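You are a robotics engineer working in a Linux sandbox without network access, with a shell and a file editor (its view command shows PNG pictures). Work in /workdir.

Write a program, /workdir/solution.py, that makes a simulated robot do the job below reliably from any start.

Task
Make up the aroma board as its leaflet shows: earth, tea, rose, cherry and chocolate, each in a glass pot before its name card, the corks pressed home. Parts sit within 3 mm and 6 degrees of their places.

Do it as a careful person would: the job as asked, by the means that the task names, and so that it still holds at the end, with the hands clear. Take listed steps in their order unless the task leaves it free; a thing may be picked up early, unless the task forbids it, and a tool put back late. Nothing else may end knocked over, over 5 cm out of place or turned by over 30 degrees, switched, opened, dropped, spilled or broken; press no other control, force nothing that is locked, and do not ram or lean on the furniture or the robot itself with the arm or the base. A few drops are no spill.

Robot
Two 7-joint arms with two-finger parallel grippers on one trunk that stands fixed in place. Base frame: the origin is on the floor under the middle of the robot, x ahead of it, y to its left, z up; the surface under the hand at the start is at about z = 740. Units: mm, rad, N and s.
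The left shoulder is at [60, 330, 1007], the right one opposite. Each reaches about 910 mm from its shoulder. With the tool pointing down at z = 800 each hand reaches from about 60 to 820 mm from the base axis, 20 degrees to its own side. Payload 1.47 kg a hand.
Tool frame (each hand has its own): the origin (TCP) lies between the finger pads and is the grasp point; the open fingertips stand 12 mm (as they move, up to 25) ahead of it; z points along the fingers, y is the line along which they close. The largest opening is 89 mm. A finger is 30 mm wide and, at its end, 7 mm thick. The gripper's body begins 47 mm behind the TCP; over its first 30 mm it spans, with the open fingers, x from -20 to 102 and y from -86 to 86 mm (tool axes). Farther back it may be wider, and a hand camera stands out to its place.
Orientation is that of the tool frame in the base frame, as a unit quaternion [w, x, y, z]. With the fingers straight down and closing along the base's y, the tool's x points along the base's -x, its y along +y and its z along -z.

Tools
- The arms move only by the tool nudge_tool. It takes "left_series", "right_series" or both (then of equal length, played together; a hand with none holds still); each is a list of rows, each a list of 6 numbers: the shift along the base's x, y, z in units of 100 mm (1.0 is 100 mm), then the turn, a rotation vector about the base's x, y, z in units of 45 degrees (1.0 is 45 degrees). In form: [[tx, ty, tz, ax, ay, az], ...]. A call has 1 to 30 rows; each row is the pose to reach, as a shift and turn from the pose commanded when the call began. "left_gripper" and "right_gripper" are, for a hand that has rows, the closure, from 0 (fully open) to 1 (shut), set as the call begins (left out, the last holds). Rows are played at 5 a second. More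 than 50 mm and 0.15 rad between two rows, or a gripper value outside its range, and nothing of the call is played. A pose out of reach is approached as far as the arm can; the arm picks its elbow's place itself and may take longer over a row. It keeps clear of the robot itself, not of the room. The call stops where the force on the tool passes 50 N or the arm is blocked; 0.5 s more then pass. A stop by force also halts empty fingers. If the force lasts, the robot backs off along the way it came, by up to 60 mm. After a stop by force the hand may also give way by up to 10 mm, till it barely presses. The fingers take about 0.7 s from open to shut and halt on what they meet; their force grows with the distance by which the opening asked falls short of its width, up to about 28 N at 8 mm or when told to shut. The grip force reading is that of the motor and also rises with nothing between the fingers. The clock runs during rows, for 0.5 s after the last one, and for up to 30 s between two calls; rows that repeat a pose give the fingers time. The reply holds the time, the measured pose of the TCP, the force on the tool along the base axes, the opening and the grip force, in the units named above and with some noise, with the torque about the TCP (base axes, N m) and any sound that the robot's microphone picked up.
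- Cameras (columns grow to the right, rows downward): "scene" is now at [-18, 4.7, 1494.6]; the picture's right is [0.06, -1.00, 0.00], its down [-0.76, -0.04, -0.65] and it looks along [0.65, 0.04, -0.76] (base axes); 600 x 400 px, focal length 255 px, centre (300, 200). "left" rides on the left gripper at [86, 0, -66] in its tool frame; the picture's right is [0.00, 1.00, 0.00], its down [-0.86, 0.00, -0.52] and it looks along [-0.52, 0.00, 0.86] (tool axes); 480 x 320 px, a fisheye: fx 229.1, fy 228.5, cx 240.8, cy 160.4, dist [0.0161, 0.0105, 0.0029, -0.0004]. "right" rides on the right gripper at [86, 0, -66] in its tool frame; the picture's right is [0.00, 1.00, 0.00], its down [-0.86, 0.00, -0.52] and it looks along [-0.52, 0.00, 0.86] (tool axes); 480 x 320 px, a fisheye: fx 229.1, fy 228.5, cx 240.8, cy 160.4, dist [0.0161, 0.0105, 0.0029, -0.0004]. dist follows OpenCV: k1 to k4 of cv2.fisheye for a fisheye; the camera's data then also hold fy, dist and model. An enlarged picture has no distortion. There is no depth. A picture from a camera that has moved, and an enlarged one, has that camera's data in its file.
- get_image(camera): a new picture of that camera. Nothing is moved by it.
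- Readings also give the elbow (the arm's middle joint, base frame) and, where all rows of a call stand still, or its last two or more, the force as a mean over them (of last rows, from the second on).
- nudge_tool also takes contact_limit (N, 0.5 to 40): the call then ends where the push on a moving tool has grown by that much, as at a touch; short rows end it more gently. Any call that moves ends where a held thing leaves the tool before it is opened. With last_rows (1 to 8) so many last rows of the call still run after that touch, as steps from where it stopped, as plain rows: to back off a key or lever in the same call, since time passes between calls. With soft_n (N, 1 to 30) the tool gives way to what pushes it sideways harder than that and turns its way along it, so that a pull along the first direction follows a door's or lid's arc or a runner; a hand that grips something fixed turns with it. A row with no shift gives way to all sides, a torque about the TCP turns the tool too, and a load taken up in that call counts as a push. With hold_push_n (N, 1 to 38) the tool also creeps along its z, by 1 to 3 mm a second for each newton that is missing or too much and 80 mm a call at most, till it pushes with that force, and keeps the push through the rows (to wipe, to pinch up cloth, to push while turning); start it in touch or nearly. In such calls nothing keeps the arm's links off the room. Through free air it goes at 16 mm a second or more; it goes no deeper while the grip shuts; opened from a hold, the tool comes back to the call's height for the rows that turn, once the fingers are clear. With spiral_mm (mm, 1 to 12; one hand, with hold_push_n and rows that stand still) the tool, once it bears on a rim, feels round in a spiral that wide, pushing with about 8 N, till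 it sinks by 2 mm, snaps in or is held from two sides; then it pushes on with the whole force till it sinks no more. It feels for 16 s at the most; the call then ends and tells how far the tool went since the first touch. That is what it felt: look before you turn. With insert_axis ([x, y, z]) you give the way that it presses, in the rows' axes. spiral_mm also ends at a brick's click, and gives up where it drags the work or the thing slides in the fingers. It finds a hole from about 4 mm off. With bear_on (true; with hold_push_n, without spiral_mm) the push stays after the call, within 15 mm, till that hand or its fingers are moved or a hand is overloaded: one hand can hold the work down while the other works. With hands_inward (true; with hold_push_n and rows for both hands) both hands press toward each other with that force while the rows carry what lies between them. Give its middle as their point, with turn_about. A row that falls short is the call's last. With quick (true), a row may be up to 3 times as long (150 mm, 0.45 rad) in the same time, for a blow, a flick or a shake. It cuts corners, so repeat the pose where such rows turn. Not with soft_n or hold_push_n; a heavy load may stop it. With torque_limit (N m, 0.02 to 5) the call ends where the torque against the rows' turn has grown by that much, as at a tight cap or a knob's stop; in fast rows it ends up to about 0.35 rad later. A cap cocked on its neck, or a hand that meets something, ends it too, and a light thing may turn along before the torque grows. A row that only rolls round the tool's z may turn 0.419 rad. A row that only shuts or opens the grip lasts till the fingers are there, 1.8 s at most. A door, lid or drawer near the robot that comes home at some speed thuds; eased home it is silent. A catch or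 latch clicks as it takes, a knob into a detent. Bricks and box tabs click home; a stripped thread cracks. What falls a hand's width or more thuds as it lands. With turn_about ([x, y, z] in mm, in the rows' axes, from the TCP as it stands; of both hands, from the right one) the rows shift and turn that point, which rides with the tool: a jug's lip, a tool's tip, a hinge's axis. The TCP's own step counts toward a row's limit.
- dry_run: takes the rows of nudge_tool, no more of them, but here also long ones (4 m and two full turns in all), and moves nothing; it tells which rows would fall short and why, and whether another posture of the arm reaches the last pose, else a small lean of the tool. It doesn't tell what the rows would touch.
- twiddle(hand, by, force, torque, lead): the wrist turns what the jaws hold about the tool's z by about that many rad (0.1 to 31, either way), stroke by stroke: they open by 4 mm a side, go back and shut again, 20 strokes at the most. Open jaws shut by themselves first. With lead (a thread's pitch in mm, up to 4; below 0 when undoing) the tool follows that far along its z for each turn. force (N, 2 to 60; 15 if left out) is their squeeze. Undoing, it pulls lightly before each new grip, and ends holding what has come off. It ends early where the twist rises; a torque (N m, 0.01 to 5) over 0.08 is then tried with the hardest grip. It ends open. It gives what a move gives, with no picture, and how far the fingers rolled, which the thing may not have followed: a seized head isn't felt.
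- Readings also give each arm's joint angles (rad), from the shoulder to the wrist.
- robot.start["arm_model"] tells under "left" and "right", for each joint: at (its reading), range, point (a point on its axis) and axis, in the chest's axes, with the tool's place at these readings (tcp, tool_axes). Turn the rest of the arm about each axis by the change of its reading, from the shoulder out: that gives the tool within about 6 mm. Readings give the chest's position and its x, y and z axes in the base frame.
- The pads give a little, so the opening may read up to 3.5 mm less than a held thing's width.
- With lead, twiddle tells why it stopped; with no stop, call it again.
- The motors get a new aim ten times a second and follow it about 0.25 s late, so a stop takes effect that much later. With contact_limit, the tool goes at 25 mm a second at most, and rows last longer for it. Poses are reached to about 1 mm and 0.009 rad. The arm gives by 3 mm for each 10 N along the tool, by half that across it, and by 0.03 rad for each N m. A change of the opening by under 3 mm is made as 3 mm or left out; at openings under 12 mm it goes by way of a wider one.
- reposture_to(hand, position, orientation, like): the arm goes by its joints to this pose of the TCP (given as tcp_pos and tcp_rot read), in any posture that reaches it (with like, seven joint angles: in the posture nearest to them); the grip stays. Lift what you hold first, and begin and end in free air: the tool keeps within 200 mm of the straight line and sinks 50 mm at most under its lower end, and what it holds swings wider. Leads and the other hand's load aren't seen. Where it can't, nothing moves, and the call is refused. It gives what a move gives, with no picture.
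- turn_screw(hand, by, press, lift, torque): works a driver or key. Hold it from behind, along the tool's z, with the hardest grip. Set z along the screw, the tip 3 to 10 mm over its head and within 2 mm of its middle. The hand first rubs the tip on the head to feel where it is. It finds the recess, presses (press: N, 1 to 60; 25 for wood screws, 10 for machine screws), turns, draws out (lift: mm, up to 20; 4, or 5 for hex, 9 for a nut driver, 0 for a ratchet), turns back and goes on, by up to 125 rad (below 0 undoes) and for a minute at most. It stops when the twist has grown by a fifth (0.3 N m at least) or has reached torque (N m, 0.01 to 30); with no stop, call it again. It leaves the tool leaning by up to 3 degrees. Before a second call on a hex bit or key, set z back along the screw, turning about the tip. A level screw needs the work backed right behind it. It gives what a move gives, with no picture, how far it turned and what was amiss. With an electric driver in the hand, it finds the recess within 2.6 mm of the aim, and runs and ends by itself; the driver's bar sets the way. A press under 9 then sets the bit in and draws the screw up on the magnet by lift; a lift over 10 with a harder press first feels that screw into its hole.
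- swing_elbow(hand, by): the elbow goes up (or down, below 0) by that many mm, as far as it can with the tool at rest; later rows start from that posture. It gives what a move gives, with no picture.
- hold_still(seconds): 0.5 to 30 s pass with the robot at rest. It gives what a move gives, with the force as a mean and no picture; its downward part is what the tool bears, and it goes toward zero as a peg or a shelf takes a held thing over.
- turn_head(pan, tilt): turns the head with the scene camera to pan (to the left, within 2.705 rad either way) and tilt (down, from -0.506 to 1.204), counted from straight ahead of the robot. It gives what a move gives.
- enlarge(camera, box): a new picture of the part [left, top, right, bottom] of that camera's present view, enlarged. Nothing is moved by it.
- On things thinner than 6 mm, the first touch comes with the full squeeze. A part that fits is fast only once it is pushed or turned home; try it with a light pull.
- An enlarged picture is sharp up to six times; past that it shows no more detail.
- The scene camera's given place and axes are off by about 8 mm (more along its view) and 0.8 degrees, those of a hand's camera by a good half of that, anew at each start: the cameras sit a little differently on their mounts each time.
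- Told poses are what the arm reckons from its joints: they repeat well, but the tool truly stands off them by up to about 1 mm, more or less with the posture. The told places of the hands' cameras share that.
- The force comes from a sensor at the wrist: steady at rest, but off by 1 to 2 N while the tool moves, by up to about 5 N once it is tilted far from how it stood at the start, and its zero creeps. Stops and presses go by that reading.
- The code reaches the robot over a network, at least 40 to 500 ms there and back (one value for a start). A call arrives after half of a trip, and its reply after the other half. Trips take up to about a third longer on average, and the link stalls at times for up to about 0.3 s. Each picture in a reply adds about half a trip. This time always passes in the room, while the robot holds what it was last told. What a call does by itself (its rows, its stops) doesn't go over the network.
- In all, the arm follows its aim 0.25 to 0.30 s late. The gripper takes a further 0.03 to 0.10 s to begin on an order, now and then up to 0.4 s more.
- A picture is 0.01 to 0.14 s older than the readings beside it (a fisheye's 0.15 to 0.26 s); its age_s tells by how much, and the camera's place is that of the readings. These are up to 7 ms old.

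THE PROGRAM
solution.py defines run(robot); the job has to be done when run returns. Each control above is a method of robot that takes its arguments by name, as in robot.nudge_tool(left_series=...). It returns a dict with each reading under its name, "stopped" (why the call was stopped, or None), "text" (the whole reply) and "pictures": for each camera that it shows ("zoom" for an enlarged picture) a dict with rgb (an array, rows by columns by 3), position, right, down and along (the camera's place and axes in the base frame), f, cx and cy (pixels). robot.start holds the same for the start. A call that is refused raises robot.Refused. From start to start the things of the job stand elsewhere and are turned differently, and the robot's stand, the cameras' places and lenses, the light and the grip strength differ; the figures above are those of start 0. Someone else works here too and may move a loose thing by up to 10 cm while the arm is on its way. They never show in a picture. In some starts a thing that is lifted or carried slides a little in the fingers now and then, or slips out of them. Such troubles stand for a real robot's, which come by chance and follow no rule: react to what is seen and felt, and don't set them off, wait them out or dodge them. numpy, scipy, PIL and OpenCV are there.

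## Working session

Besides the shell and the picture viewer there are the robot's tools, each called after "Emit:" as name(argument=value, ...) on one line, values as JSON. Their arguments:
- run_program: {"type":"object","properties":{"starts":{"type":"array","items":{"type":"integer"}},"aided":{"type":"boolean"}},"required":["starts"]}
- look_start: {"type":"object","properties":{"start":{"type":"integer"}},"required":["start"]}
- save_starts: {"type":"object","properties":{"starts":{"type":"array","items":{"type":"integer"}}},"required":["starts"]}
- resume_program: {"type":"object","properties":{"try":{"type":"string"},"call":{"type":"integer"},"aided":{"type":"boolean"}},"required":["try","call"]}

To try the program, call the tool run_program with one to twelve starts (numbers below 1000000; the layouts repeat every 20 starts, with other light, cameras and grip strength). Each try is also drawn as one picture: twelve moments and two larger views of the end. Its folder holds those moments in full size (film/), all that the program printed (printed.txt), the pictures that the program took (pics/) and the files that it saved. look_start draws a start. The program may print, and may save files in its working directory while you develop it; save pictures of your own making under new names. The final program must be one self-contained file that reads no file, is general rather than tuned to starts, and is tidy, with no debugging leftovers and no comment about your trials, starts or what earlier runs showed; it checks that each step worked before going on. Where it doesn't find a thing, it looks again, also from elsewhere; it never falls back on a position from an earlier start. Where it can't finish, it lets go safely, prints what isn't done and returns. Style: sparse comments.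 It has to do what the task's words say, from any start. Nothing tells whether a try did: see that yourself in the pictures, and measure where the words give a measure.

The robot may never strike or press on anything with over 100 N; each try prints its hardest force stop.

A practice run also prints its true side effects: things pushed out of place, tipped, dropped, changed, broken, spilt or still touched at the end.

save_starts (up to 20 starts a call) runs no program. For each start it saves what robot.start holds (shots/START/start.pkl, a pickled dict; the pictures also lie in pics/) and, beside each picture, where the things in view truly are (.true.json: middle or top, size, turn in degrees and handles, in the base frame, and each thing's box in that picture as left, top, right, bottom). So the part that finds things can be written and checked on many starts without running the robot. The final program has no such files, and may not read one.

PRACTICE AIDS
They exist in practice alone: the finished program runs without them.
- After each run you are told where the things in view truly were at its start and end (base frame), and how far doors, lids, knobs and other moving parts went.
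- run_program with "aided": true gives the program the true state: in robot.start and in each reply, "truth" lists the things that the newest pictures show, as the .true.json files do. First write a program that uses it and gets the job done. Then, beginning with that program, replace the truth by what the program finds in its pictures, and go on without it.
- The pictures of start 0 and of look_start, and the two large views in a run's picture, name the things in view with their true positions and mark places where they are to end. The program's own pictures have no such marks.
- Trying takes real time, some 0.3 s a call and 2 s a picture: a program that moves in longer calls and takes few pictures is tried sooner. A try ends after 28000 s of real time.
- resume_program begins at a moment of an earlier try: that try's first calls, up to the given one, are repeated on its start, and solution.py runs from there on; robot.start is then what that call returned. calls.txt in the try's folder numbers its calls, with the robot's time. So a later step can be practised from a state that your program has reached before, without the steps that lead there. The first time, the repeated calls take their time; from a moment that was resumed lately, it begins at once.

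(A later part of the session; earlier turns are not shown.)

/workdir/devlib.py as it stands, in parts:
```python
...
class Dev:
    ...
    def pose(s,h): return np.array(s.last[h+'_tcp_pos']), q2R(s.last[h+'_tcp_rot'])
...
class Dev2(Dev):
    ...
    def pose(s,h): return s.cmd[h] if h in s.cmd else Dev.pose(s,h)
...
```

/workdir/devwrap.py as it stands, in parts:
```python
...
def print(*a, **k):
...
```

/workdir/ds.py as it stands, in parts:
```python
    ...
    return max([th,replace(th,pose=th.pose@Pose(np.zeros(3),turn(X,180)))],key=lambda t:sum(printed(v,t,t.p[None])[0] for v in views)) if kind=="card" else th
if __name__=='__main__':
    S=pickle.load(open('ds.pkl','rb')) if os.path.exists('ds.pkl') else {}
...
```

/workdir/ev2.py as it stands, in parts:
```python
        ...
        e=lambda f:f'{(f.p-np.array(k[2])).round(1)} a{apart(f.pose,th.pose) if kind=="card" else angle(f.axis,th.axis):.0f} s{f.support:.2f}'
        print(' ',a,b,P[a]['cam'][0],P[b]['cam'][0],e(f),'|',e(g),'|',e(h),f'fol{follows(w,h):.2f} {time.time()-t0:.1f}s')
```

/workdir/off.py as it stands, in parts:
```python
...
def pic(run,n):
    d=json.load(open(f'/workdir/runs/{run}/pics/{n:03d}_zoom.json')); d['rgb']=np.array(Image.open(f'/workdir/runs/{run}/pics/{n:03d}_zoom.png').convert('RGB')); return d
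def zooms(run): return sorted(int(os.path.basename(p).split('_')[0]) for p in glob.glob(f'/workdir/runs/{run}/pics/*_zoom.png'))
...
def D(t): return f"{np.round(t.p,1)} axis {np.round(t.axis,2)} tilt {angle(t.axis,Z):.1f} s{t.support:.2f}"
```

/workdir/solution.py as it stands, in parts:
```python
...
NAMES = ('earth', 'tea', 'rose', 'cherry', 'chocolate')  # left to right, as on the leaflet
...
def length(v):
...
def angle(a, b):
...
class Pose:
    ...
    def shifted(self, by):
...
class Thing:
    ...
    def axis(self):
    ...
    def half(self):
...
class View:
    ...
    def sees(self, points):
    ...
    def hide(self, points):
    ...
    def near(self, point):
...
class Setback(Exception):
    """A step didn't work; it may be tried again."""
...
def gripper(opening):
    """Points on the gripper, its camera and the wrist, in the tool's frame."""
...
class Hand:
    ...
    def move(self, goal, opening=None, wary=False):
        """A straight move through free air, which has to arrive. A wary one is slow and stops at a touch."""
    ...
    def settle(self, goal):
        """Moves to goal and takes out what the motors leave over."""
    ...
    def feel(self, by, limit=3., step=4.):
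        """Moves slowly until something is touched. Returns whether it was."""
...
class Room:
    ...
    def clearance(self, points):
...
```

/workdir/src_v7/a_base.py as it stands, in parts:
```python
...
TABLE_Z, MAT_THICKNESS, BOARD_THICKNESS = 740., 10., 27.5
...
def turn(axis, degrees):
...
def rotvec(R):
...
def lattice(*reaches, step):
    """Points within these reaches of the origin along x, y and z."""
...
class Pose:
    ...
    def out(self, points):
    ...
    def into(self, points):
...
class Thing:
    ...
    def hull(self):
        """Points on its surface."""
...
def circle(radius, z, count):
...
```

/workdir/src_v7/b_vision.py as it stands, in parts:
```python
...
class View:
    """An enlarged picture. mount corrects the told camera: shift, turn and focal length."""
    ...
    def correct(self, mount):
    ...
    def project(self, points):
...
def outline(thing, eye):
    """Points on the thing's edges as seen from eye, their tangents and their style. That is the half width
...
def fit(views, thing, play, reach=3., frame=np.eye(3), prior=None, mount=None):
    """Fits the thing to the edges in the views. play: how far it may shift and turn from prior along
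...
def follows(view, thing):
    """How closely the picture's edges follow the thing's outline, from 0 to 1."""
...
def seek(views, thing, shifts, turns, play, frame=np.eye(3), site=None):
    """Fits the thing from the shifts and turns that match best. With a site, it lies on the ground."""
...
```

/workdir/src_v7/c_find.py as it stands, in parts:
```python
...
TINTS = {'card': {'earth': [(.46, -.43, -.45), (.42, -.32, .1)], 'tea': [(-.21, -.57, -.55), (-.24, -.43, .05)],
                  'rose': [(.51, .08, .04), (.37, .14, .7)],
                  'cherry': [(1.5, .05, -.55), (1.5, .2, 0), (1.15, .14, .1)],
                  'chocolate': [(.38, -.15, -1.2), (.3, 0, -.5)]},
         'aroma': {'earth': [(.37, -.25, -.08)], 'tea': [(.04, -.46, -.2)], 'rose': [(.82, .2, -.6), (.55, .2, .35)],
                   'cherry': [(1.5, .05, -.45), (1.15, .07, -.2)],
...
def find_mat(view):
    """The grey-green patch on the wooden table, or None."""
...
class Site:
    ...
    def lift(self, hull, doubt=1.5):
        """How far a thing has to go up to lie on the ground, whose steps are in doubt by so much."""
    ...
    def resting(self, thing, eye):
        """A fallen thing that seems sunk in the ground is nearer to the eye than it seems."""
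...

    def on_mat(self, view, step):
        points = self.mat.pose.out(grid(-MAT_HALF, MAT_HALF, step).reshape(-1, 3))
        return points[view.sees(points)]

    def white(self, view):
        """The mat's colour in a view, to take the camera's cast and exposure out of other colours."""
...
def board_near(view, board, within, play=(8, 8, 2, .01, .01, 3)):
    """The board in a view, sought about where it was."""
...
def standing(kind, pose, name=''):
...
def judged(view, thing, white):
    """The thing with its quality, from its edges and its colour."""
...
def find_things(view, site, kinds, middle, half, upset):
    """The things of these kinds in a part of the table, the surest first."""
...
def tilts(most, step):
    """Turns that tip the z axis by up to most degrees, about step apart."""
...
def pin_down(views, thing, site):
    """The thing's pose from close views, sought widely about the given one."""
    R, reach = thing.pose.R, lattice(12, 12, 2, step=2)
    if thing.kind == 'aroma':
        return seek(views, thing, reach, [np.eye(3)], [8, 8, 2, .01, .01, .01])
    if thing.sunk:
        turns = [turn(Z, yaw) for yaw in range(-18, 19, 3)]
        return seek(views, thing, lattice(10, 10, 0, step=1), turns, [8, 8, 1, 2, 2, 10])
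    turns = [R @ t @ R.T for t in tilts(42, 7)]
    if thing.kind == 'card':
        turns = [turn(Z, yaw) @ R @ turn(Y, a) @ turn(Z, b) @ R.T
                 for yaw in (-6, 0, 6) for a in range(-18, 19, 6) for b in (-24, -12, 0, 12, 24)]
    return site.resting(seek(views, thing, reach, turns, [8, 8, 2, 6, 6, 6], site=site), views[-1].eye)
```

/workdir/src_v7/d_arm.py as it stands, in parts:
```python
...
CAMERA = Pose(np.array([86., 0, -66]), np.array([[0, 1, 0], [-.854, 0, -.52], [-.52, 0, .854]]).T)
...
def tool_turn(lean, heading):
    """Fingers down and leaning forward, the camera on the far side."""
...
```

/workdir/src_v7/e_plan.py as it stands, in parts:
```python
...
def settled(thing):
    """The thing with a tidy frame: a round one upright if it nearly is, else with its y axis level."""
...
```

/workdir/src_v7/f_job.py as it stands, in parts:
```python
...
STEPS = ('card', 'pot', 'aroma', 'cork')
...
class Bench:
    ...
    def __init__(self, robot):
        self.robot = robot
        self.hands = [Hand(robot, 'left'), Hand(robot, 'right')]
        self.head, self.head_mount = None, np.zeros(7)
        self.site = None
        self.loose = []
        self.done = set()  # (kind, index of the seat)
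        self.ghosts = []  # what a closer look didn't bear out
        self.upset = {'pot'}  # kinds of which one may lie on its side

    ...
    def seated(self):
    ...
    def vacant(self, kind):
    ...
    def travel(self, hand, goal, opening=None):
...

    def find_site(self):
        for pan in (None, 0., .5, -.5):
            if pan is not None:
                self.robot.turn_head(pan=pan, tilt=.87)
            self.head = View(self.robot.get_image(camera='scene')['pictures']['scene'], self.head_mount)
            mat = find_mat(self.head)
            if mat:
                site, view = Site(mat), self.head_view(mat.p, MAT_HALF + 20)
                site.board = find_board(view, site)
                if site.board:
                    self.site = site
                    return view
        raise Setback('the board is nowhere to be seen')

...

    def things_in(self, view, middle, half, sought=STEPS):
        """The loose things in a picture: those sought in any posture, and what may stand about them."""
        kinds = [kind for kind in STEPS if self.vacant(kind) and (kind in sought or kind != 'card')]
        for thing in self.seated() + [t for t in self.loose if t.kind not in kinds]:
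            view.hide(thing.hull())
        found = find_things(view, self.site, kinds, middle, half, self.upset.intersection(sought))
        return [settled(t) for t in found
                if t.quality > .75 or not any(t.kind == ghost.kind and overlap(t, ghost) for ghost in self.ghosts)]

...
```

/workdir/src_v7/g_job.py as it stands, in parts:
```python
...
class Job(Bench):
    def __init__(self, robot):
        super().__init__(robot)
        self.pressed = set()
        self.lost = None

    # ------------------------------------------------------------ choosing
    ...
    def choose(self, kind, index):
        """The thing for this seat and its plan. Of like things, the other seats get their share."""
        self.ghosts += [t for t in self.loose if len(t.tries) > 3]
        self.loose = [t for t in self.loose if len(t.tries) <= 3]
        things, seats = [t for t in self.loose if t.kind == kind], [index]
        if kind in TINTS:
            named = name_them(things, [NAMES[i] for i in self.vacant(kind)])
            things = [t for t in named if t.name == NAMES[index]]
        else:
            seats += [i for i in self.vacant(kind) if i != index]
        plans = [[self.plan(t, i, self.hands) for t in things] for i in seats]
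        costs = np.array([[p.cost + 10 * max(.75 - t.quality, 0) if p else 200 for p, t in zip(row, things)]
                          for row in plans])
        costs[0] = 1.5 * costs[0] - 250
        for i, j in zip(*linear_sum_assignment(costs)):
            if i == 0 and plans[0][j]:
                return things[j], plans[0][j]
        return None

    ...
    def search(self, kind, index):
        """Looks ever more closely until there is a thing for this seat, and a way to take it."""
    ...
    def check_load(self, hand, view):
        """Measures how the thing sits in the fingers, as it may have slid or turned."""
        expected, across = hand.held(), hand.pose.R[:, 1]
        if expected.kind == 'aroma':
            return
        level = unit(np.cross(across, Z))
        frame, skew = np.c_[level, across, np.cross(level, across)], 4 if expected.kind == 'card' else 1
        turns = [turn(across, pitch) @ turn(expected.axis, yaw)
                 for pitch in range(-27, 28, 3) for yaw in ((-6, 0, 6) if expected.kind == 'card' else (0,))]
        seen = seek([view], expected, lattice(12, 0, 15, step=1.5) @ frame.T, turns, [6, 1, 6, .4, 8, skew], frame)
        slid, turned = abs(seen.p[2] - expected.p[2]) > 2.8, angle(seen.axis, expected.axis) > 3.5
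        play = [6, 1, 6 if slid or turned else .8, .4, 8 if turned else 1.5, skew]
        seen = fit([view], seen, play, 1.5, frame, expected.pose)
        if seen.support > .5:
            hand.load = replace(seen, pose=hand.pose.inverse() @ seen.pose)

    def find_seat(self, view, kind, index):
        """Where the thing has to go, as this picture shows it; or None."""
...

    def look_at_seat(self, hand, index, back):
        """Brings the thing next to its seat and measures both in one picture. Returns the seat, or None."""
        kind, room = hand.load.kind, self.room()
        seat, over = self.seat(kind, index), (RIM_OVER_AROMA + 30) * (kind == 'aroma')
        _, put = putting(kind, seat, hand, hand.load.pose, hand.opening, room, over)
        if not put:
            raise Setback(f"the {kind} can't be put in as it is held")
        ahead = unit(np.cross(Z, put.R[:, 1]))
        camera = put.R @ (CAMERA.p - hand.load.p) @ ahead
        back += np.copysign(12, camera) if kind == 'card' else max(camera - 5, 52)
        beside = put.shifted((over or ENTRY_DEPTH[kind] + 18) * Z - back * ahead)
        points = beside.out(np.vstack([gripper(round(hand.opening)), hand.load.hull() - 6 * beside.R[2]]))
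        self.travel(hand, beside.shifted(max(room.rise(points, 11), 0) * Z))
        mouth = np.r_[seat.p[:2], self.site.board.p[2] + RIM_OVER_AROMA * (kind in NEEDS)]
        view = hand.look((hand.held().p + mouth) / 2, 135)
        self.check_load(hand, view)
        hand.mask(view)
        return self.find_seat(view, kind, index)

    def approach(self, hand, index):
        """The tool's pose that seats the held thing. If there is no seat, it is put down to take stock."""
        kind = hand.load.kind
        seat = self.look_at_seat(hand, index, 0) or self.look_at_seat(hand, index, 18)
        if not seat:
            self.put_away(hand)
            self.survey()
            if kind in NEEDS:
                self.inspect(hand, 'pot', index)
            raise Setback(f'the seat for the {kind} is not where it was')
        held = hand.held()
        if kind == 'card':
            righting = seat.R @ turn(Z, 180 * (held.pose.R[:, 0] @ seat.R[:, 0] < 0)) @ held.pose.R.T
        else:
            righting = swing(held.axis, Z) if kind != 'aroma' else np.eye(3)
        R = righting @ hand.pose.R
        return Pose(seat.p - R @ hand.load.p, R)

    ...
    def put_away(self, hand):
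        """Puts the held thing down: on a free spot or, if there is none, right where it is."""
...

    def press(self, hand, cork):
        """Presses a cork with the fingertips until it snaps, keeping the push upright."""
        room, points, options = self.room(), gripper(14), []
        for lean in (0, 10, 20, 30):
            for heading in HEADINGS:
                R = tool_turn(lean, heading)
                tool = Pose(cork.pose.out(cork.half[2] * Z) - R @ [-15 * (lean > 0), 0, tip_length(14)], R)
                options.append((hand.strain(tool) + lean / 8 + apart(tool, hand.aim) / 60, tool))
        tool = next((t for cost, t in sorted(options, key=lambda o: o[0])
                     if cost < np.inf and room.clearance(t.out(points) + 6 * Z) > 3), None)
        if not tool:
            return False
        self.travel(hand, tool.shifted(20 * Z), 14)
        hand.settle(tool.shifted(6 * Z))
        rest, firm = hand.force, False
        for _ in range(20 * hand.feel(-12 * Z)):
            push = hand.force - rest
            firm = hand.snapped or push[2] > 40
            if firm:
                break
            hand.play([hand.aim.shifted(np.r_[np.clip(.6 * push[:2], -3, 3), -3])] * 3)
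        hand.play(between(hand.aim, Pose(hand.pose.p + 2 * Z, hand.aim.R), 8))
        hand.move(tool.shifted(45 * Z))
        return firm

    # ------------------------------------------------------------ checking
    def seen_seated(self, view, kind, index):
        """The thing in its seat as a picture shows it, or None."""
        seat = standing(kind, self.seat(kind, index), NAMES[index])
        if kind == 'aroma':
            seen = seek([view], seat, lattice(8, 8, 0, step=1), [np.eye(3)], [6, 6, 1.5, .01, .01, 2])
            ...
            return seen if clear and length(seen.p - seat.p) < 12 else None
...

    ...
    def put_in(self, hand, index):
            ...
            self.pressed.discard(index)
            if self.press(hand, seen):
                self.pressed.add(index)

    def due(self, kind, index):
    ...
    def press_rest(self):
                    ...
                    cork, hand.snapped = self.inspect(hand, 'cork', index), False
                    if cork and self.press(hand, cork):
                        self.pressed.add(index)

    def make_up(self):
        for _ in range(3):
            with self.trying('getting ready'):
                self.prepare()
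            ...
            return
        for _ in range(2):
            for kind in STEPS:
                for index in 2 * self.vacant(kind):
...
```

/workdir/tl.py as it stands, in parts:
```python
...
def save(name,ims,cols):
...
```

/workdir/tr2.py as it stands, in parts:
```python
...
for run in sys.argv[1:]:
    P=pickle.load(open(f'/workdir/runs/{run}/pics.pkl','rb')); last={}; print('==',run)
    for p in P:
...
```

```bash
cd /workdir && cat > z3.py <<'E'
from off import *
import pickle
run='019_start25'
M,p,R=pickle.load(open('cal25.pkl','rb')); b=Thing('board',Pose(p,R))
def draw(v,t):
    im=np.ascontiguousarray(np.clip(v.rgb,0,255).astype(np.uint8)); im=cv2.resize(im,None,fx=2,fy=2)
    for u in v.project(outline(t,v.eye)[0]): cv2.circle(im,tuple((2*u+.5).round().astype(int).tolist()),2,(0,0,255),-1)
    c=(2*v.project(t.p)).astype(int); c=np.clip(c,200,760); return im[c[1]-200:c[1]+200,c[0]-200:c[0]+200]
V={n:View(pic(run,n),M['right']) for n in (689,692,702,715)}
ims=[]
v=V[689]; ray=v.pose.R@np.r_[(np.array([199,211])*480/390-v.centre)/v.f,1]; g=v.eye+ray*(760-v.eye[2])/ray[2]; print(g)
t=seek([V[689],V[692]],Thing('cork',Pose(g,np.eye(3))),lattice(12,12,8,step=2),tilts(42,7),[8,8,4,6,6,6]); print('free',D(t))
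ims+=[draw(V[689],t),draw(V[692],t)]
for n in (702,715):
    d=pic(run,n); v=V[n]; R=tool_turn(10,15); tool=Pose(np.array(d['position'])-R@CAMERA.p,R)
    for side in (-1,1): pass
    e=Thing('cork',Pose(tool.out(np.array([0,0,24.7])),np.eye(3)))
    t=seek([v],e,lattice(12,4,15,step=1.5),tilts(35,5),[6,2,6,8,8,1]); print(n,D(t),'in tool',np.round(tool.into(t.p),1),np.round(R.T@t.axis,2),follows(v,t))
    ims.append(draw(v,t))
Image.fromarray(np.hstack(ims)).save('z2.png')
E
python z3.py; grep -n "" runs/019_start25/calls.txt | sed -n 636,650p; cat runs/019_start25/pics/69[3-9]*.json 2>/dev/null| head; ls runs/019_start25/pics | awk -F_ '$1>688 && $1<703'
```

```text
[ 668.2715993  -394.49790757  760.        ]
free [ 669.  -391.8  760.1] axis [ 0.   -0.49  0.87] tilt 29.6 s0.79
702 [ 548.8 -157.4  845.9] axis [-0.23 -0.43  0.87] tilt 29.3 s0.78 in tool [ 2.2 -1.5 23.5] [-0.18  0.36 -0.92] 0.7265008091926575
715 [ 548.4 -157.7  845.6] axis [-0.22 -0.43  0.88] tilt 28.8 s0.79 in tool [ 1.9 -1.4 23.5] [-0.17  0.36 -0.92] 0.719165563583374
636:636 858.2 s enlarge
637:637 858.9 s dry_run
638:638 864.5 s nudge_tool
639:639 864.5 s enlarge
640:640 865.9 s dry_run
641:641 868.3 s nudge_tool
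642:642 869.3 s nudge_tool
643:643 871.9 s nudge_tool
644:644 873.6 s nudge_tool
645:645 875.2 s nudge_tool
646:646 875.4 s dry_run
647:647 876.6 s nudge_tool
648:648 880.4 s nudge_tool
649:649 880.5 s enlarge
650:650 880.8 s dry_run
689_zoom.json
689_zoom.png
692_zoom.json
692_zoom.png
702_zoom.json
702_zoom.png
```

View /workdir/z2.png

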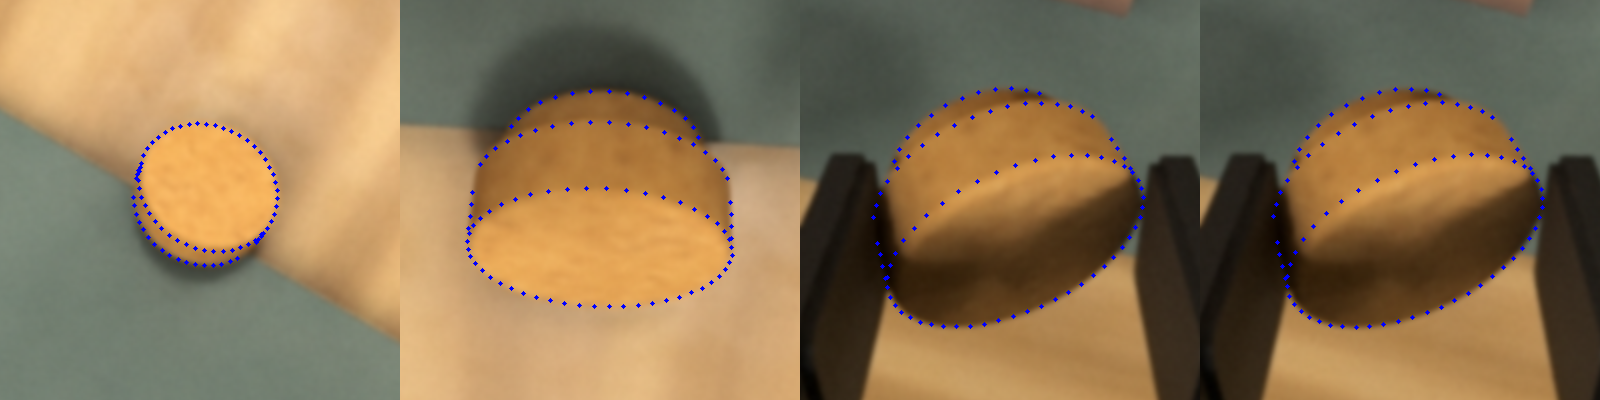

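```bash
cd /workdir && cat >> off.py <<'E'
def site_of(run,b):
    v=View(pic(run,zooms(run)[0]),np.zeros(7)); hm=np.zeros(7)
    mat=find_mat(v); s=Site(mat); s.board=b
    seen=board_near(v,b,25,[20,20,20,.01,.01,3]); hm[:3]+=v.pose.R.T@(b.p-seen.p); v.correct(hm)
    fit([v],b,[.01]*6,6,mount=hm); mat=find_mat(v) or mat; mat.pose.p[2]=b.p[2]-BOARD_THICKNESS
    s.mat=fit([v],mat,[20,20,.01,.01,.01,2],8); return s
E
cat > z4.py <<'E'
from off import *
import pickle
run='019_start25'
M,p,R=pickle.load(open('cal25.pkl','rb')); b=Thing('board',Pose(p,R)); site=site_of(run,b); print(D(site.mat),np.degrees(rotvec(site.mat.pose.R)))
V={n:View(pic(run,n),M['right']) for n in (689,692)}
g=np.array([668,-392,755.])
f=[settled(t) for t in find_things(V[689],site,['cork'],g,140,set())]
for t in f: print('spot',D(t),t.quality)
t=f[0]
s=pin_down([V[689],V[692]],t,site); print('confirm',D(s),follows(V[692],s),'lift',site.lift(s.hull()))
tr=seek([V[689],V[692]],Thing('cork',Pose(g+5*Z,np.eye(3))),lattice(12,12,8,step=2),tilts(42,7),[8,8,4,6,6,6]); print('free',D(tr),'lift',site.lift(tr.hull()),site.lift(tr.hull(),4))
E
python z4.py
```

```text
[6.421e+02 5.000e-01 7.505e+02] axis [0. 0. 1.] tilt 0.0 s0.89 [-5.61711765e-05  1.25826899e-03  2.57435693e-01]
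spot [ 668.8 -394.   752.8] axis [0. 0. 1.] tilt 0.0 s0.73 0.9365692615509034
confirm [ 669.1 -391.9  759.9] axis [ 0.   -0.49  0.87] tilt 29.5 s0.82 0.8341825008392334 lift -0.07150267365022955
free [ 669.  -391.8  760. ] axis [ 0.01 -0.49  0.87] tilt 29.6 s0.81 lift -0.17217717995492876 -0.17217717995492876
```

```bash
cd /workdir && cat > z5.py <<'E'
import re,glob,numpy as np
A=[]
for f in sorted(glob.glob('runs/01[4-7]*/log.txt')):
    off=goal=None
    for l in open(f):
        m=re.search(r'seen_seated cork.*off\[(.*?)\]',l)
        if m: off=float(m.group(1).split(',')[2])
        m=re.search(r'settle<press \[(.*?)\] e\[(.*?)\]',l)
        if m: goal=float(m.group(1).split(',')[2])-float(m.group(2).split(',')[2])-6
        m=re.search(r'feel<press\S* \[(.*?)\]',l)
        if m and goal: z=float(m.group(1).split(',')[2]); A.append((z-goal,z-goal+off))
A=np.array(A);print(len(A));print(np.percentile(A,[0,5,50,95,100],axis=0).round(1))
E
python z5.py; grep -c snap runs/01[45]*/log.txt
```

```text
58
[[-2.1 -0.1]
 [-0.7  0. ]
 [ 0.1  2.5]
 [ 1.1  3.6]
 [ 1.6  3.9]]
runs/014_start10/log.txt:5
runs/014_start11/log.txt:4
runs/014_start17/log.txt:4
runs/014_start2/log.txt:5
runs/014_start5/log.txt:5
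runs/014_start6/log.txt:5
runs/015_start11/log.txt:5
runs/015_start14/log.txt:5
runs/015_start17/log.txt:5
runs/015_start4/log.txt:5
```

```bash
cd /workdir && cp -r src src_v8 && cp solution.py solution_v7_final.py && python - <<'E'
import re
def sub(f,a,b):
    s=open(f).read(); assert s.count(a)==1,(f,a,s.count(a)); open(f,'w').write(s.replace(a,b))
c='src/c_find.py'; f='src/f_job.py'; g='src/g_job.py'
sub(c,'''    def on_mat(self, view, step):''','''    def perched(self, thing):
        """Whether it is a cork on top of a pot."""
        return thing.kind == 'cork' and thing.p[2] > self.board.p[2] + 35

    def on_mat(self, view, step):''')
sub(c,'''    return site.resting(seek(views, thing, reach, turns, [8, 8, 2, 6, 6, 6], site=site), views[-1].eye)''',
'''    ground = None if site.perched(thing) else site
    return site.resting(seek(views, thing, reach, turns, [8, 8, 2, 6, 6, 6], site=ground), views[-1].eye)''')
sub(f,'''    def things_in(self, view, middle, half, sought=STEPS):''','''    def cocked_corks(self, view):
        """Corks that sit askew on the rims of their pots."""
        for index in self.vacant('cork'):
            seat = self.seat('cork', index)
            if index not in self.pressed and view.near(seat.p) and view.sees(seat.p):
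                cork = seek([view], Thing('cork', seat.shifted(8 * Z)), lattice(10, 10, 0, step=2), tilts(35, 7),
                            [6, 6, 3, 6, 6, 2])
                cork = judged(view, cork, self.site.white(view))
                if min(cork.quality, cork.support) > .6 and cork.p[2] > seat.p[2] + 4.5:
                    yield cork

    def things_in(self, view, middle, half, sought=STEPS):''')
sub(f,'''        for thing in self.seated() + [t for t in self.loose if t.kind not in kinds]:
            view.hide(thing.hull())
        found = find_things(view, self.site, kinds, middle, half, self.upset.intersection(sought))
''','''        upset = self.upset.intersection(sought)
        found = list(self.cocked_corks(view)) if 'cork' in upset else []
        for thing in found + self.seated() + [t for t in self.loose if t.kind not in kinds]:
            view.hide(thing.hull())
        found += find_things(view, self.site, kinds, middle, half, upset)
''')
sub(f,'''        self.done = set()  # (kind, index of the seat)
''','''        self.done = set()  # (kind, index of the seat)
        self.pressed = set()
''')
sub(g,'''        self.pressed = set()
        self.lost = None
''','''        self.lost = None
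''')
sub(g,'''        else:
            seats += [i for i in self.vacant(kind) if i != index]
''','''        elif any(map(self.site.perched, things)):
            things = list(filter(self.site.perched, things))
        else:
            seats += [i for i in self.vacant(kind) if i != index]
''')
sub(g,'''        seen = fit([view], seen, play, 1.5, frame, expected.pose)
''','''        seen = fit([view], seen, play, 1.5, frame, expected.pose)
        if expected.kind == 'cork' and seen.support < .85:
            askew = seek([view], expected, lattice(9, 3, 9, step=1.5) @ frame.T, tilts(35, 7), [6, 2, 6, 8, 8, 1], frame)
            seen = askew if askew.support > seen.support + .12 else seen
''')
sub(g,'''        """The tool's pose that seats the held thing. If there is no seat, it is put down to take stock."""''',
'''        """The tool's pose that seats the held thing. It is put down if there is no seat or it has rolled."""''')
sub(g,'''        held = hand.held()
        if kind == 'card':
            righting''','''        if kind == 'cork' and abs(hand.load.axis[1]) > .15:
            self.put_away(hand)
            raise Setback('the cork has rolled in the fingers')
        held = hand.held()
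        if kind == 'card':
            righting''')
sub(g,'''    def press(self, hand, cork):
        """Presses a cork with the fingertips until it snaps, keeping the push upright."""
        room, points, options = self.room(), gripper(14), []
''','''    def press(self, hand, cork, index):
        """Presses a cork with the fingertips until it snaps, keeping the push upright."""
        room, points, options = self.room(), gripper(14), []
        top = np.r_[cork.p[:2], self.seat('cork', index).p[2] + cork.half[2]]
''')
sub(g,"tool = Pose(cork.pose.out(cork.half[2] * Z) - R @","tool = Pose(top - R @")
sub(g,'''room.clearance(t.out(points) + 6 * Z) > 3), None)
        if not tool:
            return False
        self.travel(hand, tool.shifted(20 * Z), 14)
        hand.settle(tool.shifted(6 * Z))
        rest, firm = hand.force, False
        for _ in range(20 * hand.feel(-12 * Z)):
            push = hand.force - rest
            firm = hand.snapped or push[2] > 40
            if firm:
                break
''','''room.clearance(t.out(points) + 8 * Z) > 3), None)
        if not tool:
            return
        self.travel(hand, tool.shifted(28 * Z), 14)
        hand.settle(tool.shifted(24 * Z))
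        rest = hand.force
        if not hand.feel(-32 * Z) or hand.pose.p[2] > tool.p[2] + 6:
            self.done.discard(('cork', index))
            self.lost = cork
            raise Setback("the cork doesn't sit level in its pot")
        for _ in range(20):
            push = hand.force - rest
            if hand.snapped or push[2] > 40:
                self.pressed.add(index)
                break
''')
sub(g,'''        hand.move(tool.shifted(45 * Z))
        return firm
''','''        hand.move(tool.shifted(47 * Z))
''')
sub(g,"seat = standing(kind, self.seat(kind, index), NAMES[index])","seat = standing(kind, self.seat(kind, index), NAMES[index] if kind in TINTS else '')")
sub(g,'''            if self.press(hand, seen):
                self.pressed.add(index)
''','''            self.press(hand, seen, index)
''')
sub(g,'''                    if cork and self.press(hand, cork):
                        self.pressed.add(index)
''','''                    if cork:
                        self.press(hand, cork, index)
''')
sub(g,'''        for _ in range(2):
            for kind in STEPS:''','''        for _ in range(3):
            for kind in STEPS:''')
E
cat > z6.py <<'E'
from off import *
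import pickle,time
# roll check on logged pictures with a cork in hand
class H: pass
def un(d): return Thing(d['kind'],Pose(d['p'],d['R']))
for f in sorted(glob.glob('runs/01[2-7]*/pics.pkl')):
    run=f.split('/')[1]; P=pickle.load(open(f,'rb')); Zs=zooms(run); k=-1
    for p in P:
        if 'get_image' in p['who'] or p['pic'].get('f',0)==255 or 'find_site' in p['who'].split('<')[0]: continue
        k+=1
        if p['cam']=='scene' or 'look_at_seat' not in p['who'] and 'approach' not in p['who']: continue
        h=p['state']['hands'][p['cam']]
        if not h['load'] or h['load']['kind']!='cork': continue
        n=min(Zs,key=lambda n:abs(n-Zs[min(k,len(Zs)-1)])+1000*length(np.array(json.load(open(f'runs/{run}/pics/{n:03d}_zoom.json'))['position'])-p['pic']['position']))
        v=View(pic(run,n),h['mount'])
        hand=H(); hand.pose=Pose(h['p'],h['R']); hand.load=un(h['load']); hand.held=lambda:replace(hand.load,pose=hand.pose@hand.load.pose)
        before=hand.load.axis; t0=time.time(); Job.check_load(None,hand,v); t=hand.held()
        tr=[x for x in p['truth'] or [] if isinstance(x,dict) and 'cork' in x['name'] and length(t.p-x['centre'])<25]
        if hand.load.support<.85 or abs(hand.load.axis[1])>.03: print(run,n,'axis',np.round(hand.load.axis,2),'was',np.round(before,2),f's{hand.load.support:.2f} tilt{angle(t.axis,Z):.0f}',[(x['tilt'],np.round(t.p-x['centre'],1).tolist()) for x in tr],f'{time.time()-t0:.1f}s')
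E
time python z6.py
```

```text
014_start10 667 axis [ 0.17  0.   -0.98] was [ 0.17  0.   -0.98] s0.85 tilt0 [] 0.4s
014_start10 703 axis [ 0.01 -0.   -1.  ] was [ 0.  0. -1.] s0.78 tilt0 [(0, [-0.6, -0.5, -0.4])] 0.4s
014_start11 762 axis [ 0.51 -0.   -0.86] was [ 0.5   0.   -0.87] s0.79 tilt1 [] 0.4s
014_start11 797 axis [ 0.36  0.   -0.93] was [ 0.34  0.   -0.94] s0.75 tilt1 [] 0.4s
014_start11 830 axis [ 0.18 -0.   -0.98] was [ 0.17  0.   -0.98] s0.83 tilt1 [] 0.4s
014_start11 864 axis [ 0.01  0.   -1.  ] was [ 0.  0. -1.] s0.82 tilt1 [(0, [0.6, -0.7, 0.7])] 0.4s
014_start17 753 axis [ 0.47 -0.05 -0.88] was [ 0.17  0.   -0.98] s0.79 tilt19 [(0, [0.0, -0.3, -2.9])] 0.3s
014_start17 763 axis [ 0.51  0.08 -0.86] was [ 0.35 -0.   -0.94] s0.79 tilt11 [(11, [0.8, 1.0, -3.5])] 0.3s
014_start17 773 axis [ 0.49  0.07 -0.87] was [ 0.36 -0.   -0.93] s0.78 tilt9 [(11, [1.0, 1.3, -3.1])] 0.3s
014_start17 785 axis [ 0.48  0.07 -0.87] was [ 0.37 -0.   -0.93] s0.79 tilt9 [(11, [1.6, 0.4, -2.6])] 0.3s
014_start17 826 axis [ 0.34 -0.   -0.94] was [ 0.34  0.   -0.94] s0.85 tilt0 [] 0.4s
014_start17 899 axis [ 0.18  0.   -0.98] was [ 0.17 -0.   -0.98] s0.80 tilt0 [] 0.3s
014_start2 670 axis [ 0.34 -0.   -0.94] was [ 0.34  0.   -0.94] s0.79 tilt1 [] 0.4s
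014_start2 743 axis [ 0.34 -0.   -0.94] was [ 0.34  0.   -0.94] s0.85 tilt0 [] 0.3s
014_start2 775 axis [ 0.01  0.   -1.  ] was [ 0.  0. -1.] s0.74 tilt1 [] 0.4s
014_start5 606 axis [ 0.18 -0.   -0.98] was [ 0.17  0.   -0.98] s0.68 tilt1 [(3, [0.8, -1.7, -0.5])] 0.4s
014_start5 683 axis [ 0.18 -0.   -0.98] was [ 0.17  0.   -0.98] s0.82 tilt0 [] 0.3s
014_start5 738 axis [ 0.18 -0.   -0.98] was [ 0.17  0.   -0.98] s0.77 tilt0 [] 0.4s
014_start5 775 axis [ 0.19  0.   -0.98] was [ 0.17  0.   -0.98] s0.80 tilt1 [] 0.3s
014_start6 510 axis [ 0.33 -0.   -0.94] was [ 0.34  0.   -0.94] s0.75 tilt1 [(1, [0.3, -0.6, -0.3])] 0.3s
014_start6 661 axis [ 0.18  0.   -0.98] was [ 0.17  0.   -0.98] s0.82 tilt0 [] 0.3s
015_start11 537 axis [ 0.34 -0.   -0.94] was [ 0.34  0.   -0.94] s0.83 tilt0 [] 0.3s
015_start11 573 axis [ 0.34 -0.   -0.94] was [ 0.34  0.   -0.94] s0.82 tilt0 [] 0.3s
015_start11 606 axis [ 0.  0. -1.] was [ 0.  0. -1.] s0.83 tilt0 [(0, [0.5, -0.1, 1.1])] 0.4s
015_start14 530 axis [ 0.18  0.   -0.98] was [ 0.17  0.   -0.98] s0.78 tilt0 [(1, [1.5, -0.4, 2.4])] 0.3s
015_start14 569 axis [ 0.33  0.   -0.94] was [ 0.34  0.   -0.94] s0.83 tilt1 [] 0.3s
015_start14 639 axis [ 0.42  0.   -0.91] was [ 0.34  0.   -0.94] s0.81 tilt5 [] 0.3s
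015_start14 678 axis [ 0.33  0.   -0.95] was [ 0.34  0.   -0.94] s0.84 tilt1 [] 0.3s
015_start17 559 axis [ 0.17 -0.   -0.99] was [ 0.17  0.   -0.98] s0.84 tilt0 [(0, [2.0, -0.4, 0.4])] 0.3s
015_start17 670 axis [ 0.18  0.   -0.98] was [ 0.17  0.   -0.98] s0.84 tilt1 [] 0.3s
015_start17 707 axis [ 0.18  0.   -0.98] was [ 0.17 -0.   -0.98] s0.80 tilt0 [] 0.4s
015_start4 511 axis [ 0.35 -0.   -0.94] was [ 0.34  0.   -0.94] s0.77 tilt0 [] 0.3s
015_start4 547 axis [ 0.16 -0.   -0.99] was [ 0.17  0.   -0.98] s0.85 tilt1 [(1, [1.7, 1.0, -0.2])] 0.4s
015_start4 586 axis [ 0.35 -0.   -0.94] was [ 0.34  0.   -0.94] s0.83 tilt1 [] 0.3s
017_start1 1059 axis [ 0.17  0.   -0.99] was [ 0.17  0.   -0.98] s0.81 tilt0 [] 0.4s
017_start1 1069 axis [ 0.19  0.   -0.98] was [ 0.37  0.   -0.93] s0.79 tilt10 [] 0.3s
017_start1 1106 axis [ 0.18  0.   -0.98] was [ 0.17  0.   -0.98] s0.82 tilt0 [] 0.4s
017_start8 821 axis [ 0.17 -0.   -0.99] was [ 0.17  0.   -0.98] s0.80 tilt1 [(0, [0.0, -0.8, 0.7])] 0.4s
017_start8 831 axis [ 0.18 -0.   -0.98] was [ 0.33  0.   -0.94] s0.82 tilt9 [(8, [-0.3, -1.0, 1.7])] 0.3s
017_start8 868 axis [ 0.54  0.   -0.84] was [ 0.5   0.   -0.87] s0.79 tilt3 [] 0.3s
real	0m20.992s
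user	0m19.612s
sys	0m0.336s
```

```bash
cd /workdir && cat > z7.py <<'E'
from off import *
import pickle,time,sys
class H: pass
def un(d): return Thing(d['kind'],Pose(d['p'],d['R']))
def draw(v,t):
    im=np.ascontiguousarray(np.clip(v.rgb*1.3,0,255).astype(np.uint8)); im=cv2.resize(im,None,fx=2,fy=2)
    for u in v.project(outline(t,v.eye)[0]): cv2.circle(im,tuple((2*u+.5).round().astype(int).tolist()),1,(0,0,255),-1)
    c=(2*v.project(t.p)).astype(int); c=np.clip(c,190,770); return im[c[1]-190:c[1]+190,c[0]-190:c[0]+190]
ims=[]
for run,n in (('014_start17',753),('017_start8',821),('015_start14',639),('014_start5',606)):
    P=pickle.load(open(f'runs/{run}/pics.pkl','rb')); d=pic(run,n)
    p=min((p for p in P if p['cam']!='scene' and p['state']['hands'][p['cam']]['load']),key=lambda p:length(np.array(d['position'])-p['pic']['position'])+.01*abs(p['n']-n))
    h=p['state']['hands'][p['cam']]; v=View(d,h['mount'])
    hand=H(); hand.pose=Pose(h['p'],h['R']); hand.load=un(h['load']); hand.held=lambda:replace(hand.load,pose=hand.pose@hand.load.pose)
    e=hand.held(); f=fit([v],e,[6,1,3,.4,.5,1],2.5); Job.check_load(None,hand,v); t=hand.held()
    print(run,'expected',D(f),follows(v,f),'seen',D(t),follows(v,t))
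    ims+=[draw(v,f),draw(v,t)]
Image.fromarray(np.vstack([np.hstack(ims[:4]),np.hstack(ims[4:])])).save('z2.png')
E
python z7.py
```

```text
014_start17 expected [550.7 160.9 844.3] axis [0. 0. 1.] tilt 0.3 s0.82 0.763666570186615 seen [549.  160.7 841.1] axis [ 0.32 -0.03  0.95] tilt 18.6 s0.79 0.8234918713569641
017_start8 expected [547.1 243.2 843.7] axis [-0.01 -0.    1.  ] tilt 0.4 s0.79 0.7787027955055237 seen [547.  243.2 843.7] axis [-0.01 -0.    1.  ] tilt 0.5 s0.80 0.7796097993850708
015_start14 expected [560.4 -84.8 843.7] axis [-0. -0.  1.] tilt 0.1 s0.86 0.8540432453155518 seen [558.4 -85.7 840.2] axis [0.08 0.02 1.  ] tilt 4.9 s0.81 0.8609402775764465
014_start5 expected [547.9 161.2 843.8] axis [ 0. -0.  1.] tilt 0.3 s0.67 0.8150127530097961 seen [547.8 161.3 843.5] axis [ 0.01 -0.01  1.  ] tilt 0.6 s0.68 0.81537264585495
```

View /workdir/z2.png

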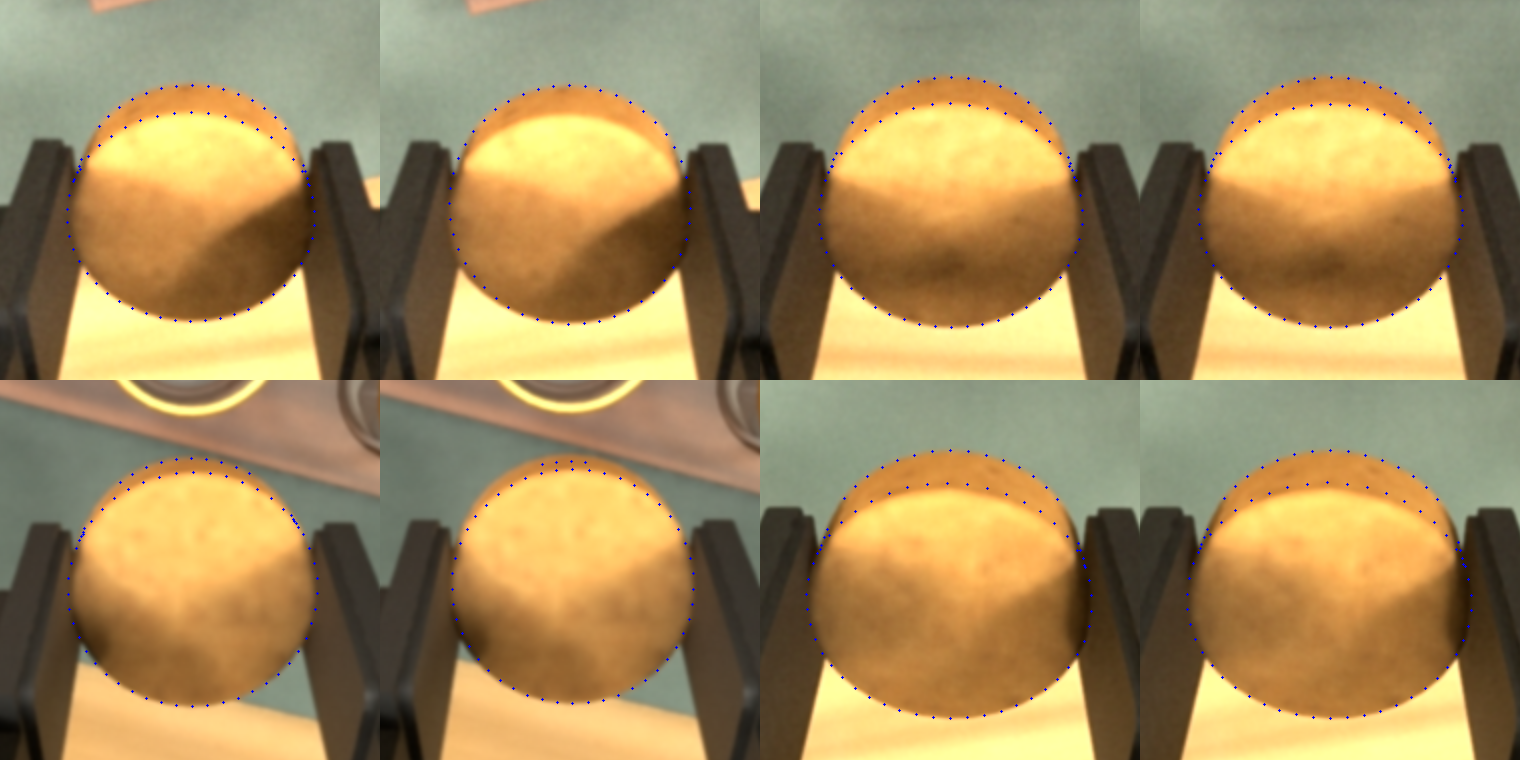

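```bash
cd /workdir && python - <<'E'
def sub(f,a,b):
    s=open(f).read(); assert s.count(a)==1,(f,a,s.count(a)); open(f,'w').write(s.replace(a,b))
g='src/g_job.py'
sub(g,'''        if expected.kind == 'cork' and seen.support < .85:
            askew = seek([view], expected, lattice(9, 3, 9, step=1.5) @ frame.T, tilts(35, 7), [6, 2, 6, 8, 8, 1], frame)
            seen = askew if askew.support > seen.support + .12 else seen
''','''        if expected.kind == 'cork':
            steady = fit([view], expected, [6, 1, 1, .4, 1.5, 1], 2.5, frame)
            shifts = lattice(9, 3, 9, step=1.5) @ frame.T
            rolled = seek([view], expected, shifts, tilts(35, 7), [6, 2, 6, 8, 8, 1], frame)
            seen = (steady, seen, rolled)[np.argmax([steady.support + .06, seen.support, rolled.support - .08])]
''')
E
cat > z6.py <<'E'
from off import *
import pickle,time
from multiprocessing import Pool
class H: pass
def un(d): return Thing(d['kind'],Pose(d['p'],d['R']))
def one(f):
    out=[]
    run=f.split('/')[1]; P=pickle.load(open(f,'rb')); Zs=zooms(run); k=-1; prev=-99
    pos={n:np.array(json.load(open(f'runs/{run}/pics/{n:03d}_zoom.json'))['position']) for n in Zs}
    for p in P:
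        if p['cam']=='scene' or 'look_at_seat' not in p['who'] and 'approach' not in p['who']: continue
        h=p['state']['hands'][p['cam']]
        if not h['load'] or h['load']['kind']!='cork': continue
        first=p['n']>prev+20; prev=p['n']
        if not first: continue
        n=min(Zs,key=lambda n:.001*abs(n-p['n']-60)+length(pos[n]-p['pic']['position']))
        v=View(pic(run,n),h['mount']); L=un(h['load']); row=[]
        for dz,pitch,roll in ((0,0,0),(-7,0,0),(0,12,0),(0,-12,0),(-4,10,18),(0,-15,-18)):
            hand=H(); hand.pose=Pose(h['p'],h['R']); hand.held=lambda:replace(hand.load,pose=hand.pose@hand.load.pose)
            hand.load=replace(L,pose=Pose(L.p+dz*Z,turn(X,roll)@turn(Y,pitch)@L.pose.R))
            Job.check_load(None,hand,v); row.append((length((hand.load.p-L.p)[[0,2]]),angle(hand.load.axis,L.axis),hand.load.support))
        out.append((run,n,np.array(row)))
    return out
if __name__=='__main__':
    R=sum(Pool(4).map(one,sorted(glob.glob('runs/01[2-7]*/pics.pkl'))),[])
    for run,n,r in R:
        if (r[:,0]>3).any() or (r[:,1]>5).any(): print(run,n,' | '.join(f'{a:.0f}mm {b:.0f}d s{c:.2f}' for a,b,c in r))
    A=np.array([r for *_,r in R]); print(len(A),((A[...,0]>3)|(A[...,1]>5)).sum(0))
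E
time python z6.py; nproc
```

```text
014_start10 592 1mm 0d s0.85 | 2mm 1d s0.82 | 2mm 1d s0.82 | 1mm 12d s0.79 | 1mm 1d s0.87 | 2mm 23d s0.89
014_start11 762 1mm 0d s0.77 | 1mm 2d s0.83 | 2mm 7d s0.92 | 2mm 10d s0.92 | 2mm 17d s0.88 | 1mm 21d s0.77
014_start11 797 2mm 0d s0.84 | 2mm 0d s0.80 | 2mm 1d s0.80 | 1mm 12d s0.73 | 2mm 27d s0.81 | 2mm 26d s0.83
014_start11 830 2mm 0d s0.89 | 2mm 0d s0.87 | 3mm 0d s0.86 | 2mm 0d s0.87 | 2mm 0d s0.86 | 1mm 16d s0.72
014_start17 753 2mm 0d s0.84 | 3mm 1d s0.84 | 3mm 1d s0.85 | 3mm 1d s0.84 | 2mm 1d s0.85 | 2mm 19d s0.79
014_start17 826 2mm 0d s0.85 | 2mm 0d s0.85 | 2mm 1d s0.85 | 2mm 0d s0.85 | 2mm 5d s0.88 | 1mm 22d s0.75
014_start17 899 3mm 0d s0.80 | 4mm 1d s0.83 | 4mm 1d s0.84 | 4mm 1d s0.84 | 4mm 1d s0.87 | 4mm 1d s0.87
014_start2 635 1mm 0d s0.89 | 1mm 0d s0.86 | 1mm 0d s0.86 | 1mm 0d s0.86 | 1mm 0d s0.91 | 3mm 19d s0.77
014_start2 670 0mm 0d s0.77 | 3mm 27d s0.79 | 1mm 1d s0.78 | 1mm 0d s0.77 | 3mm 26d s0.79 | 1mm 25d s0.75
014_start2 743 1mm 0d s0.83 | 1mm 0d s0.80 | 1mm 1d s0.79 | 1mm 0d s0.82 | 2mm 1d s0.82 | 3mm 24d s0.79
014_start2 775 1mm 1d s0.75 | 1mm 1d s0.73 | 1mm 1d s0.73 | 1mm 1d s0.73 | 1mm 1d s0.74 | 3mm 3d s0.62
014_start5 645 1mm 0d s0.88 | 1mm 1d s0.86 | 1mm 1d s0.83 | 1mm 0d s0.87 | 1mm 1d s0.79 | 3mm 22d s0.79
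014_start6 510 0mm 1d s0.75 | 1mm 2d s0.74 | 1mm 2d s0.74 | 0mm 12d s0.67 | 3mm 26d s0.75 | 3mm 20d s0.74
014_start6 550 1mm 0d s0.84 | 1mm 3d s0.74 | 2mm 0d s0.82 | 1mm 12d s0.73 | 2mm 30d s0.86 | 1mm 24d s0.83
015_start11 537 1mm 0d s0.82 | 1mm 0d s0.85 | 1mm 1d s0.84 | 1mm 0d s0.83 | 1mm 1d s0.85 | 2mm 26d s0.83
015_start11 573 1mm 0d s0.82 | 1mm 1d s0.82 | 1mm 1d s0.82 | 1mm 1d s0.82 | 1mm 1d s0.85 | 3mm 30d s0.81
015_start11 644 1mm 0d s0.90 | 1mm 0d s0.87 | 1mm 0d s0.89 | 1mm 0d s0.90 | 1mm 1d s0.87 | 4mm 52d s0.75
015_start14 530 2mm 0d s0.78 | 3mm 0d s0.82 | 3mm 1d s0.86 | 2mm 0d s0.82 | 3mm 1d s0.89 | 4mm 21d s0.69
015_start14 569 1mm 1d s0.82 | 2mm 1d s0.84 | 2mm 1d s0.83 | 7mm 6d s0.88 | 2mm 1d s0.82 | 8mm 40d s0.88
015_start14 602 1mm 1d s0.92 | 1mm 0d s0.92 | 1mm 1d s0.92 | 2mm 0d s0.90 | 1mm 1d s0.92 | 5mm 48d s0.80
015_start14 639 1mm 1d s0.81 | 1mm 1d s0.83 | 1mm 1d s0.82 | 6mm 6d s0.85 | 1mm 1d s0.84 | 4mm 22d s0.85
015_start14 678 1mm 1d s0.84 | 1mm 1d s0.84 | 1mm 1d s0.84 | 1mm 11d s0.75 | 4mm 29d s0.82 | 4mm 22d s0.79
015_start17 559 1mm 0d s0.84 | 3mm 19d s0.79 | 1mm 1d s0.84 | 1mm 0d s0.84 | 3mm 17d s0.81 | 5mm 48d s0.77
015_start17 670 2mm 1d s0.86 | 3mm 0d s0.84 | 3mm 0d s0.84 | 3mm 0d s0.86 | 2mm 17d s0.83 | 2mm 47d s0.83
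015_start17 707 3mm 0d s0.79 | 4mm 0d s0.80 | 4mm 0d s0.80 | 4mm 0d s0.80 | 4mm 1d s0.86 | 3mm 16d s0.76
015_start4 547 1mm 1d s0.85 | 1mm 1d s0.85 | 1mm 1d s0.80 | 1mm 1d s0.85 | 1mm 1d s0.87 | 4mm 53d s0.79
015_start4 586 1mm 0d s0.86 | 2mm 1d s0.77 | 2mm 1d s0.78 | 2mm 1d s0.79 | 2mm 1d s0.81 | 0mm 22d s0.71
015_start4 661 1mm 1d s0.87 | 1mm 1d s0.87 | 1mm 1d s0.86 | 1mm 1d s0.87 | 1mm 2d s0.89 | 1mm 13d s0.69
017_start1 1027 2mm 0d s0.86 | 2mm 0d s0.85 | 2mm 0d s0.83 | 2mm 0d s0.85 | 2mm 0d s0.86 | 1mm 17d s0.75
017_start1 1059 2mm 0d s0.83 | 2mm 0d s0.78 | 2mm 0d s0.78 | 2mm 17d s0.71 | 2mm 1d s0.80 | 4mm 53d s0.83
017_start1 1106 1mm 0d s0.86 | 2mm 0d s0.83 | 2mm 0d s0.83 | 2mm 0d s0.86 | 2mm 1d s0.89 | 1mm 17d s0.79
017_start1 1244 2mm 0d s0.86 | 2mm 0d s0.83 | 2mm 0d s0.84 | 2mm 0d s0.84 | 2mm 0d s0.82 | 3mm 20d s0.69
017_start8 821 1mm 0d s0.79 | 2mm 0d s0.75 | 2mm 1d s0.76 | 2mm 12d s0.60 | 2mm 18d s0.73 | 3mm 45d s0.76
017_start8 868 1mm 0d s0.75 | 2mm 22d s0.83 | 1mm 15d s0.83 | 1mm 12d s0.83 | 2mm 10d s0.88 | 2mm 18d s0.83
017_start8 924 1mm 0d s0.88 | 1mm 0d s0.90 | 1mm 0d s0.88 | 1mm 0d s0.90 | 1mm 0d s0.93 | 2mm 26d s0.81
017_start8 1012 1mm 0d s0.87 | 2mm 0d s0.86 | 2mm 0d s0.88 | 2mm 0d s0.86 | 2mm 0d s0.90 | 2mm 18d s0.79
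58 [ 1  5  4 13 12 36]
2
real	1m7.275s
user	2m10.915s
sys	0m0.360s
```

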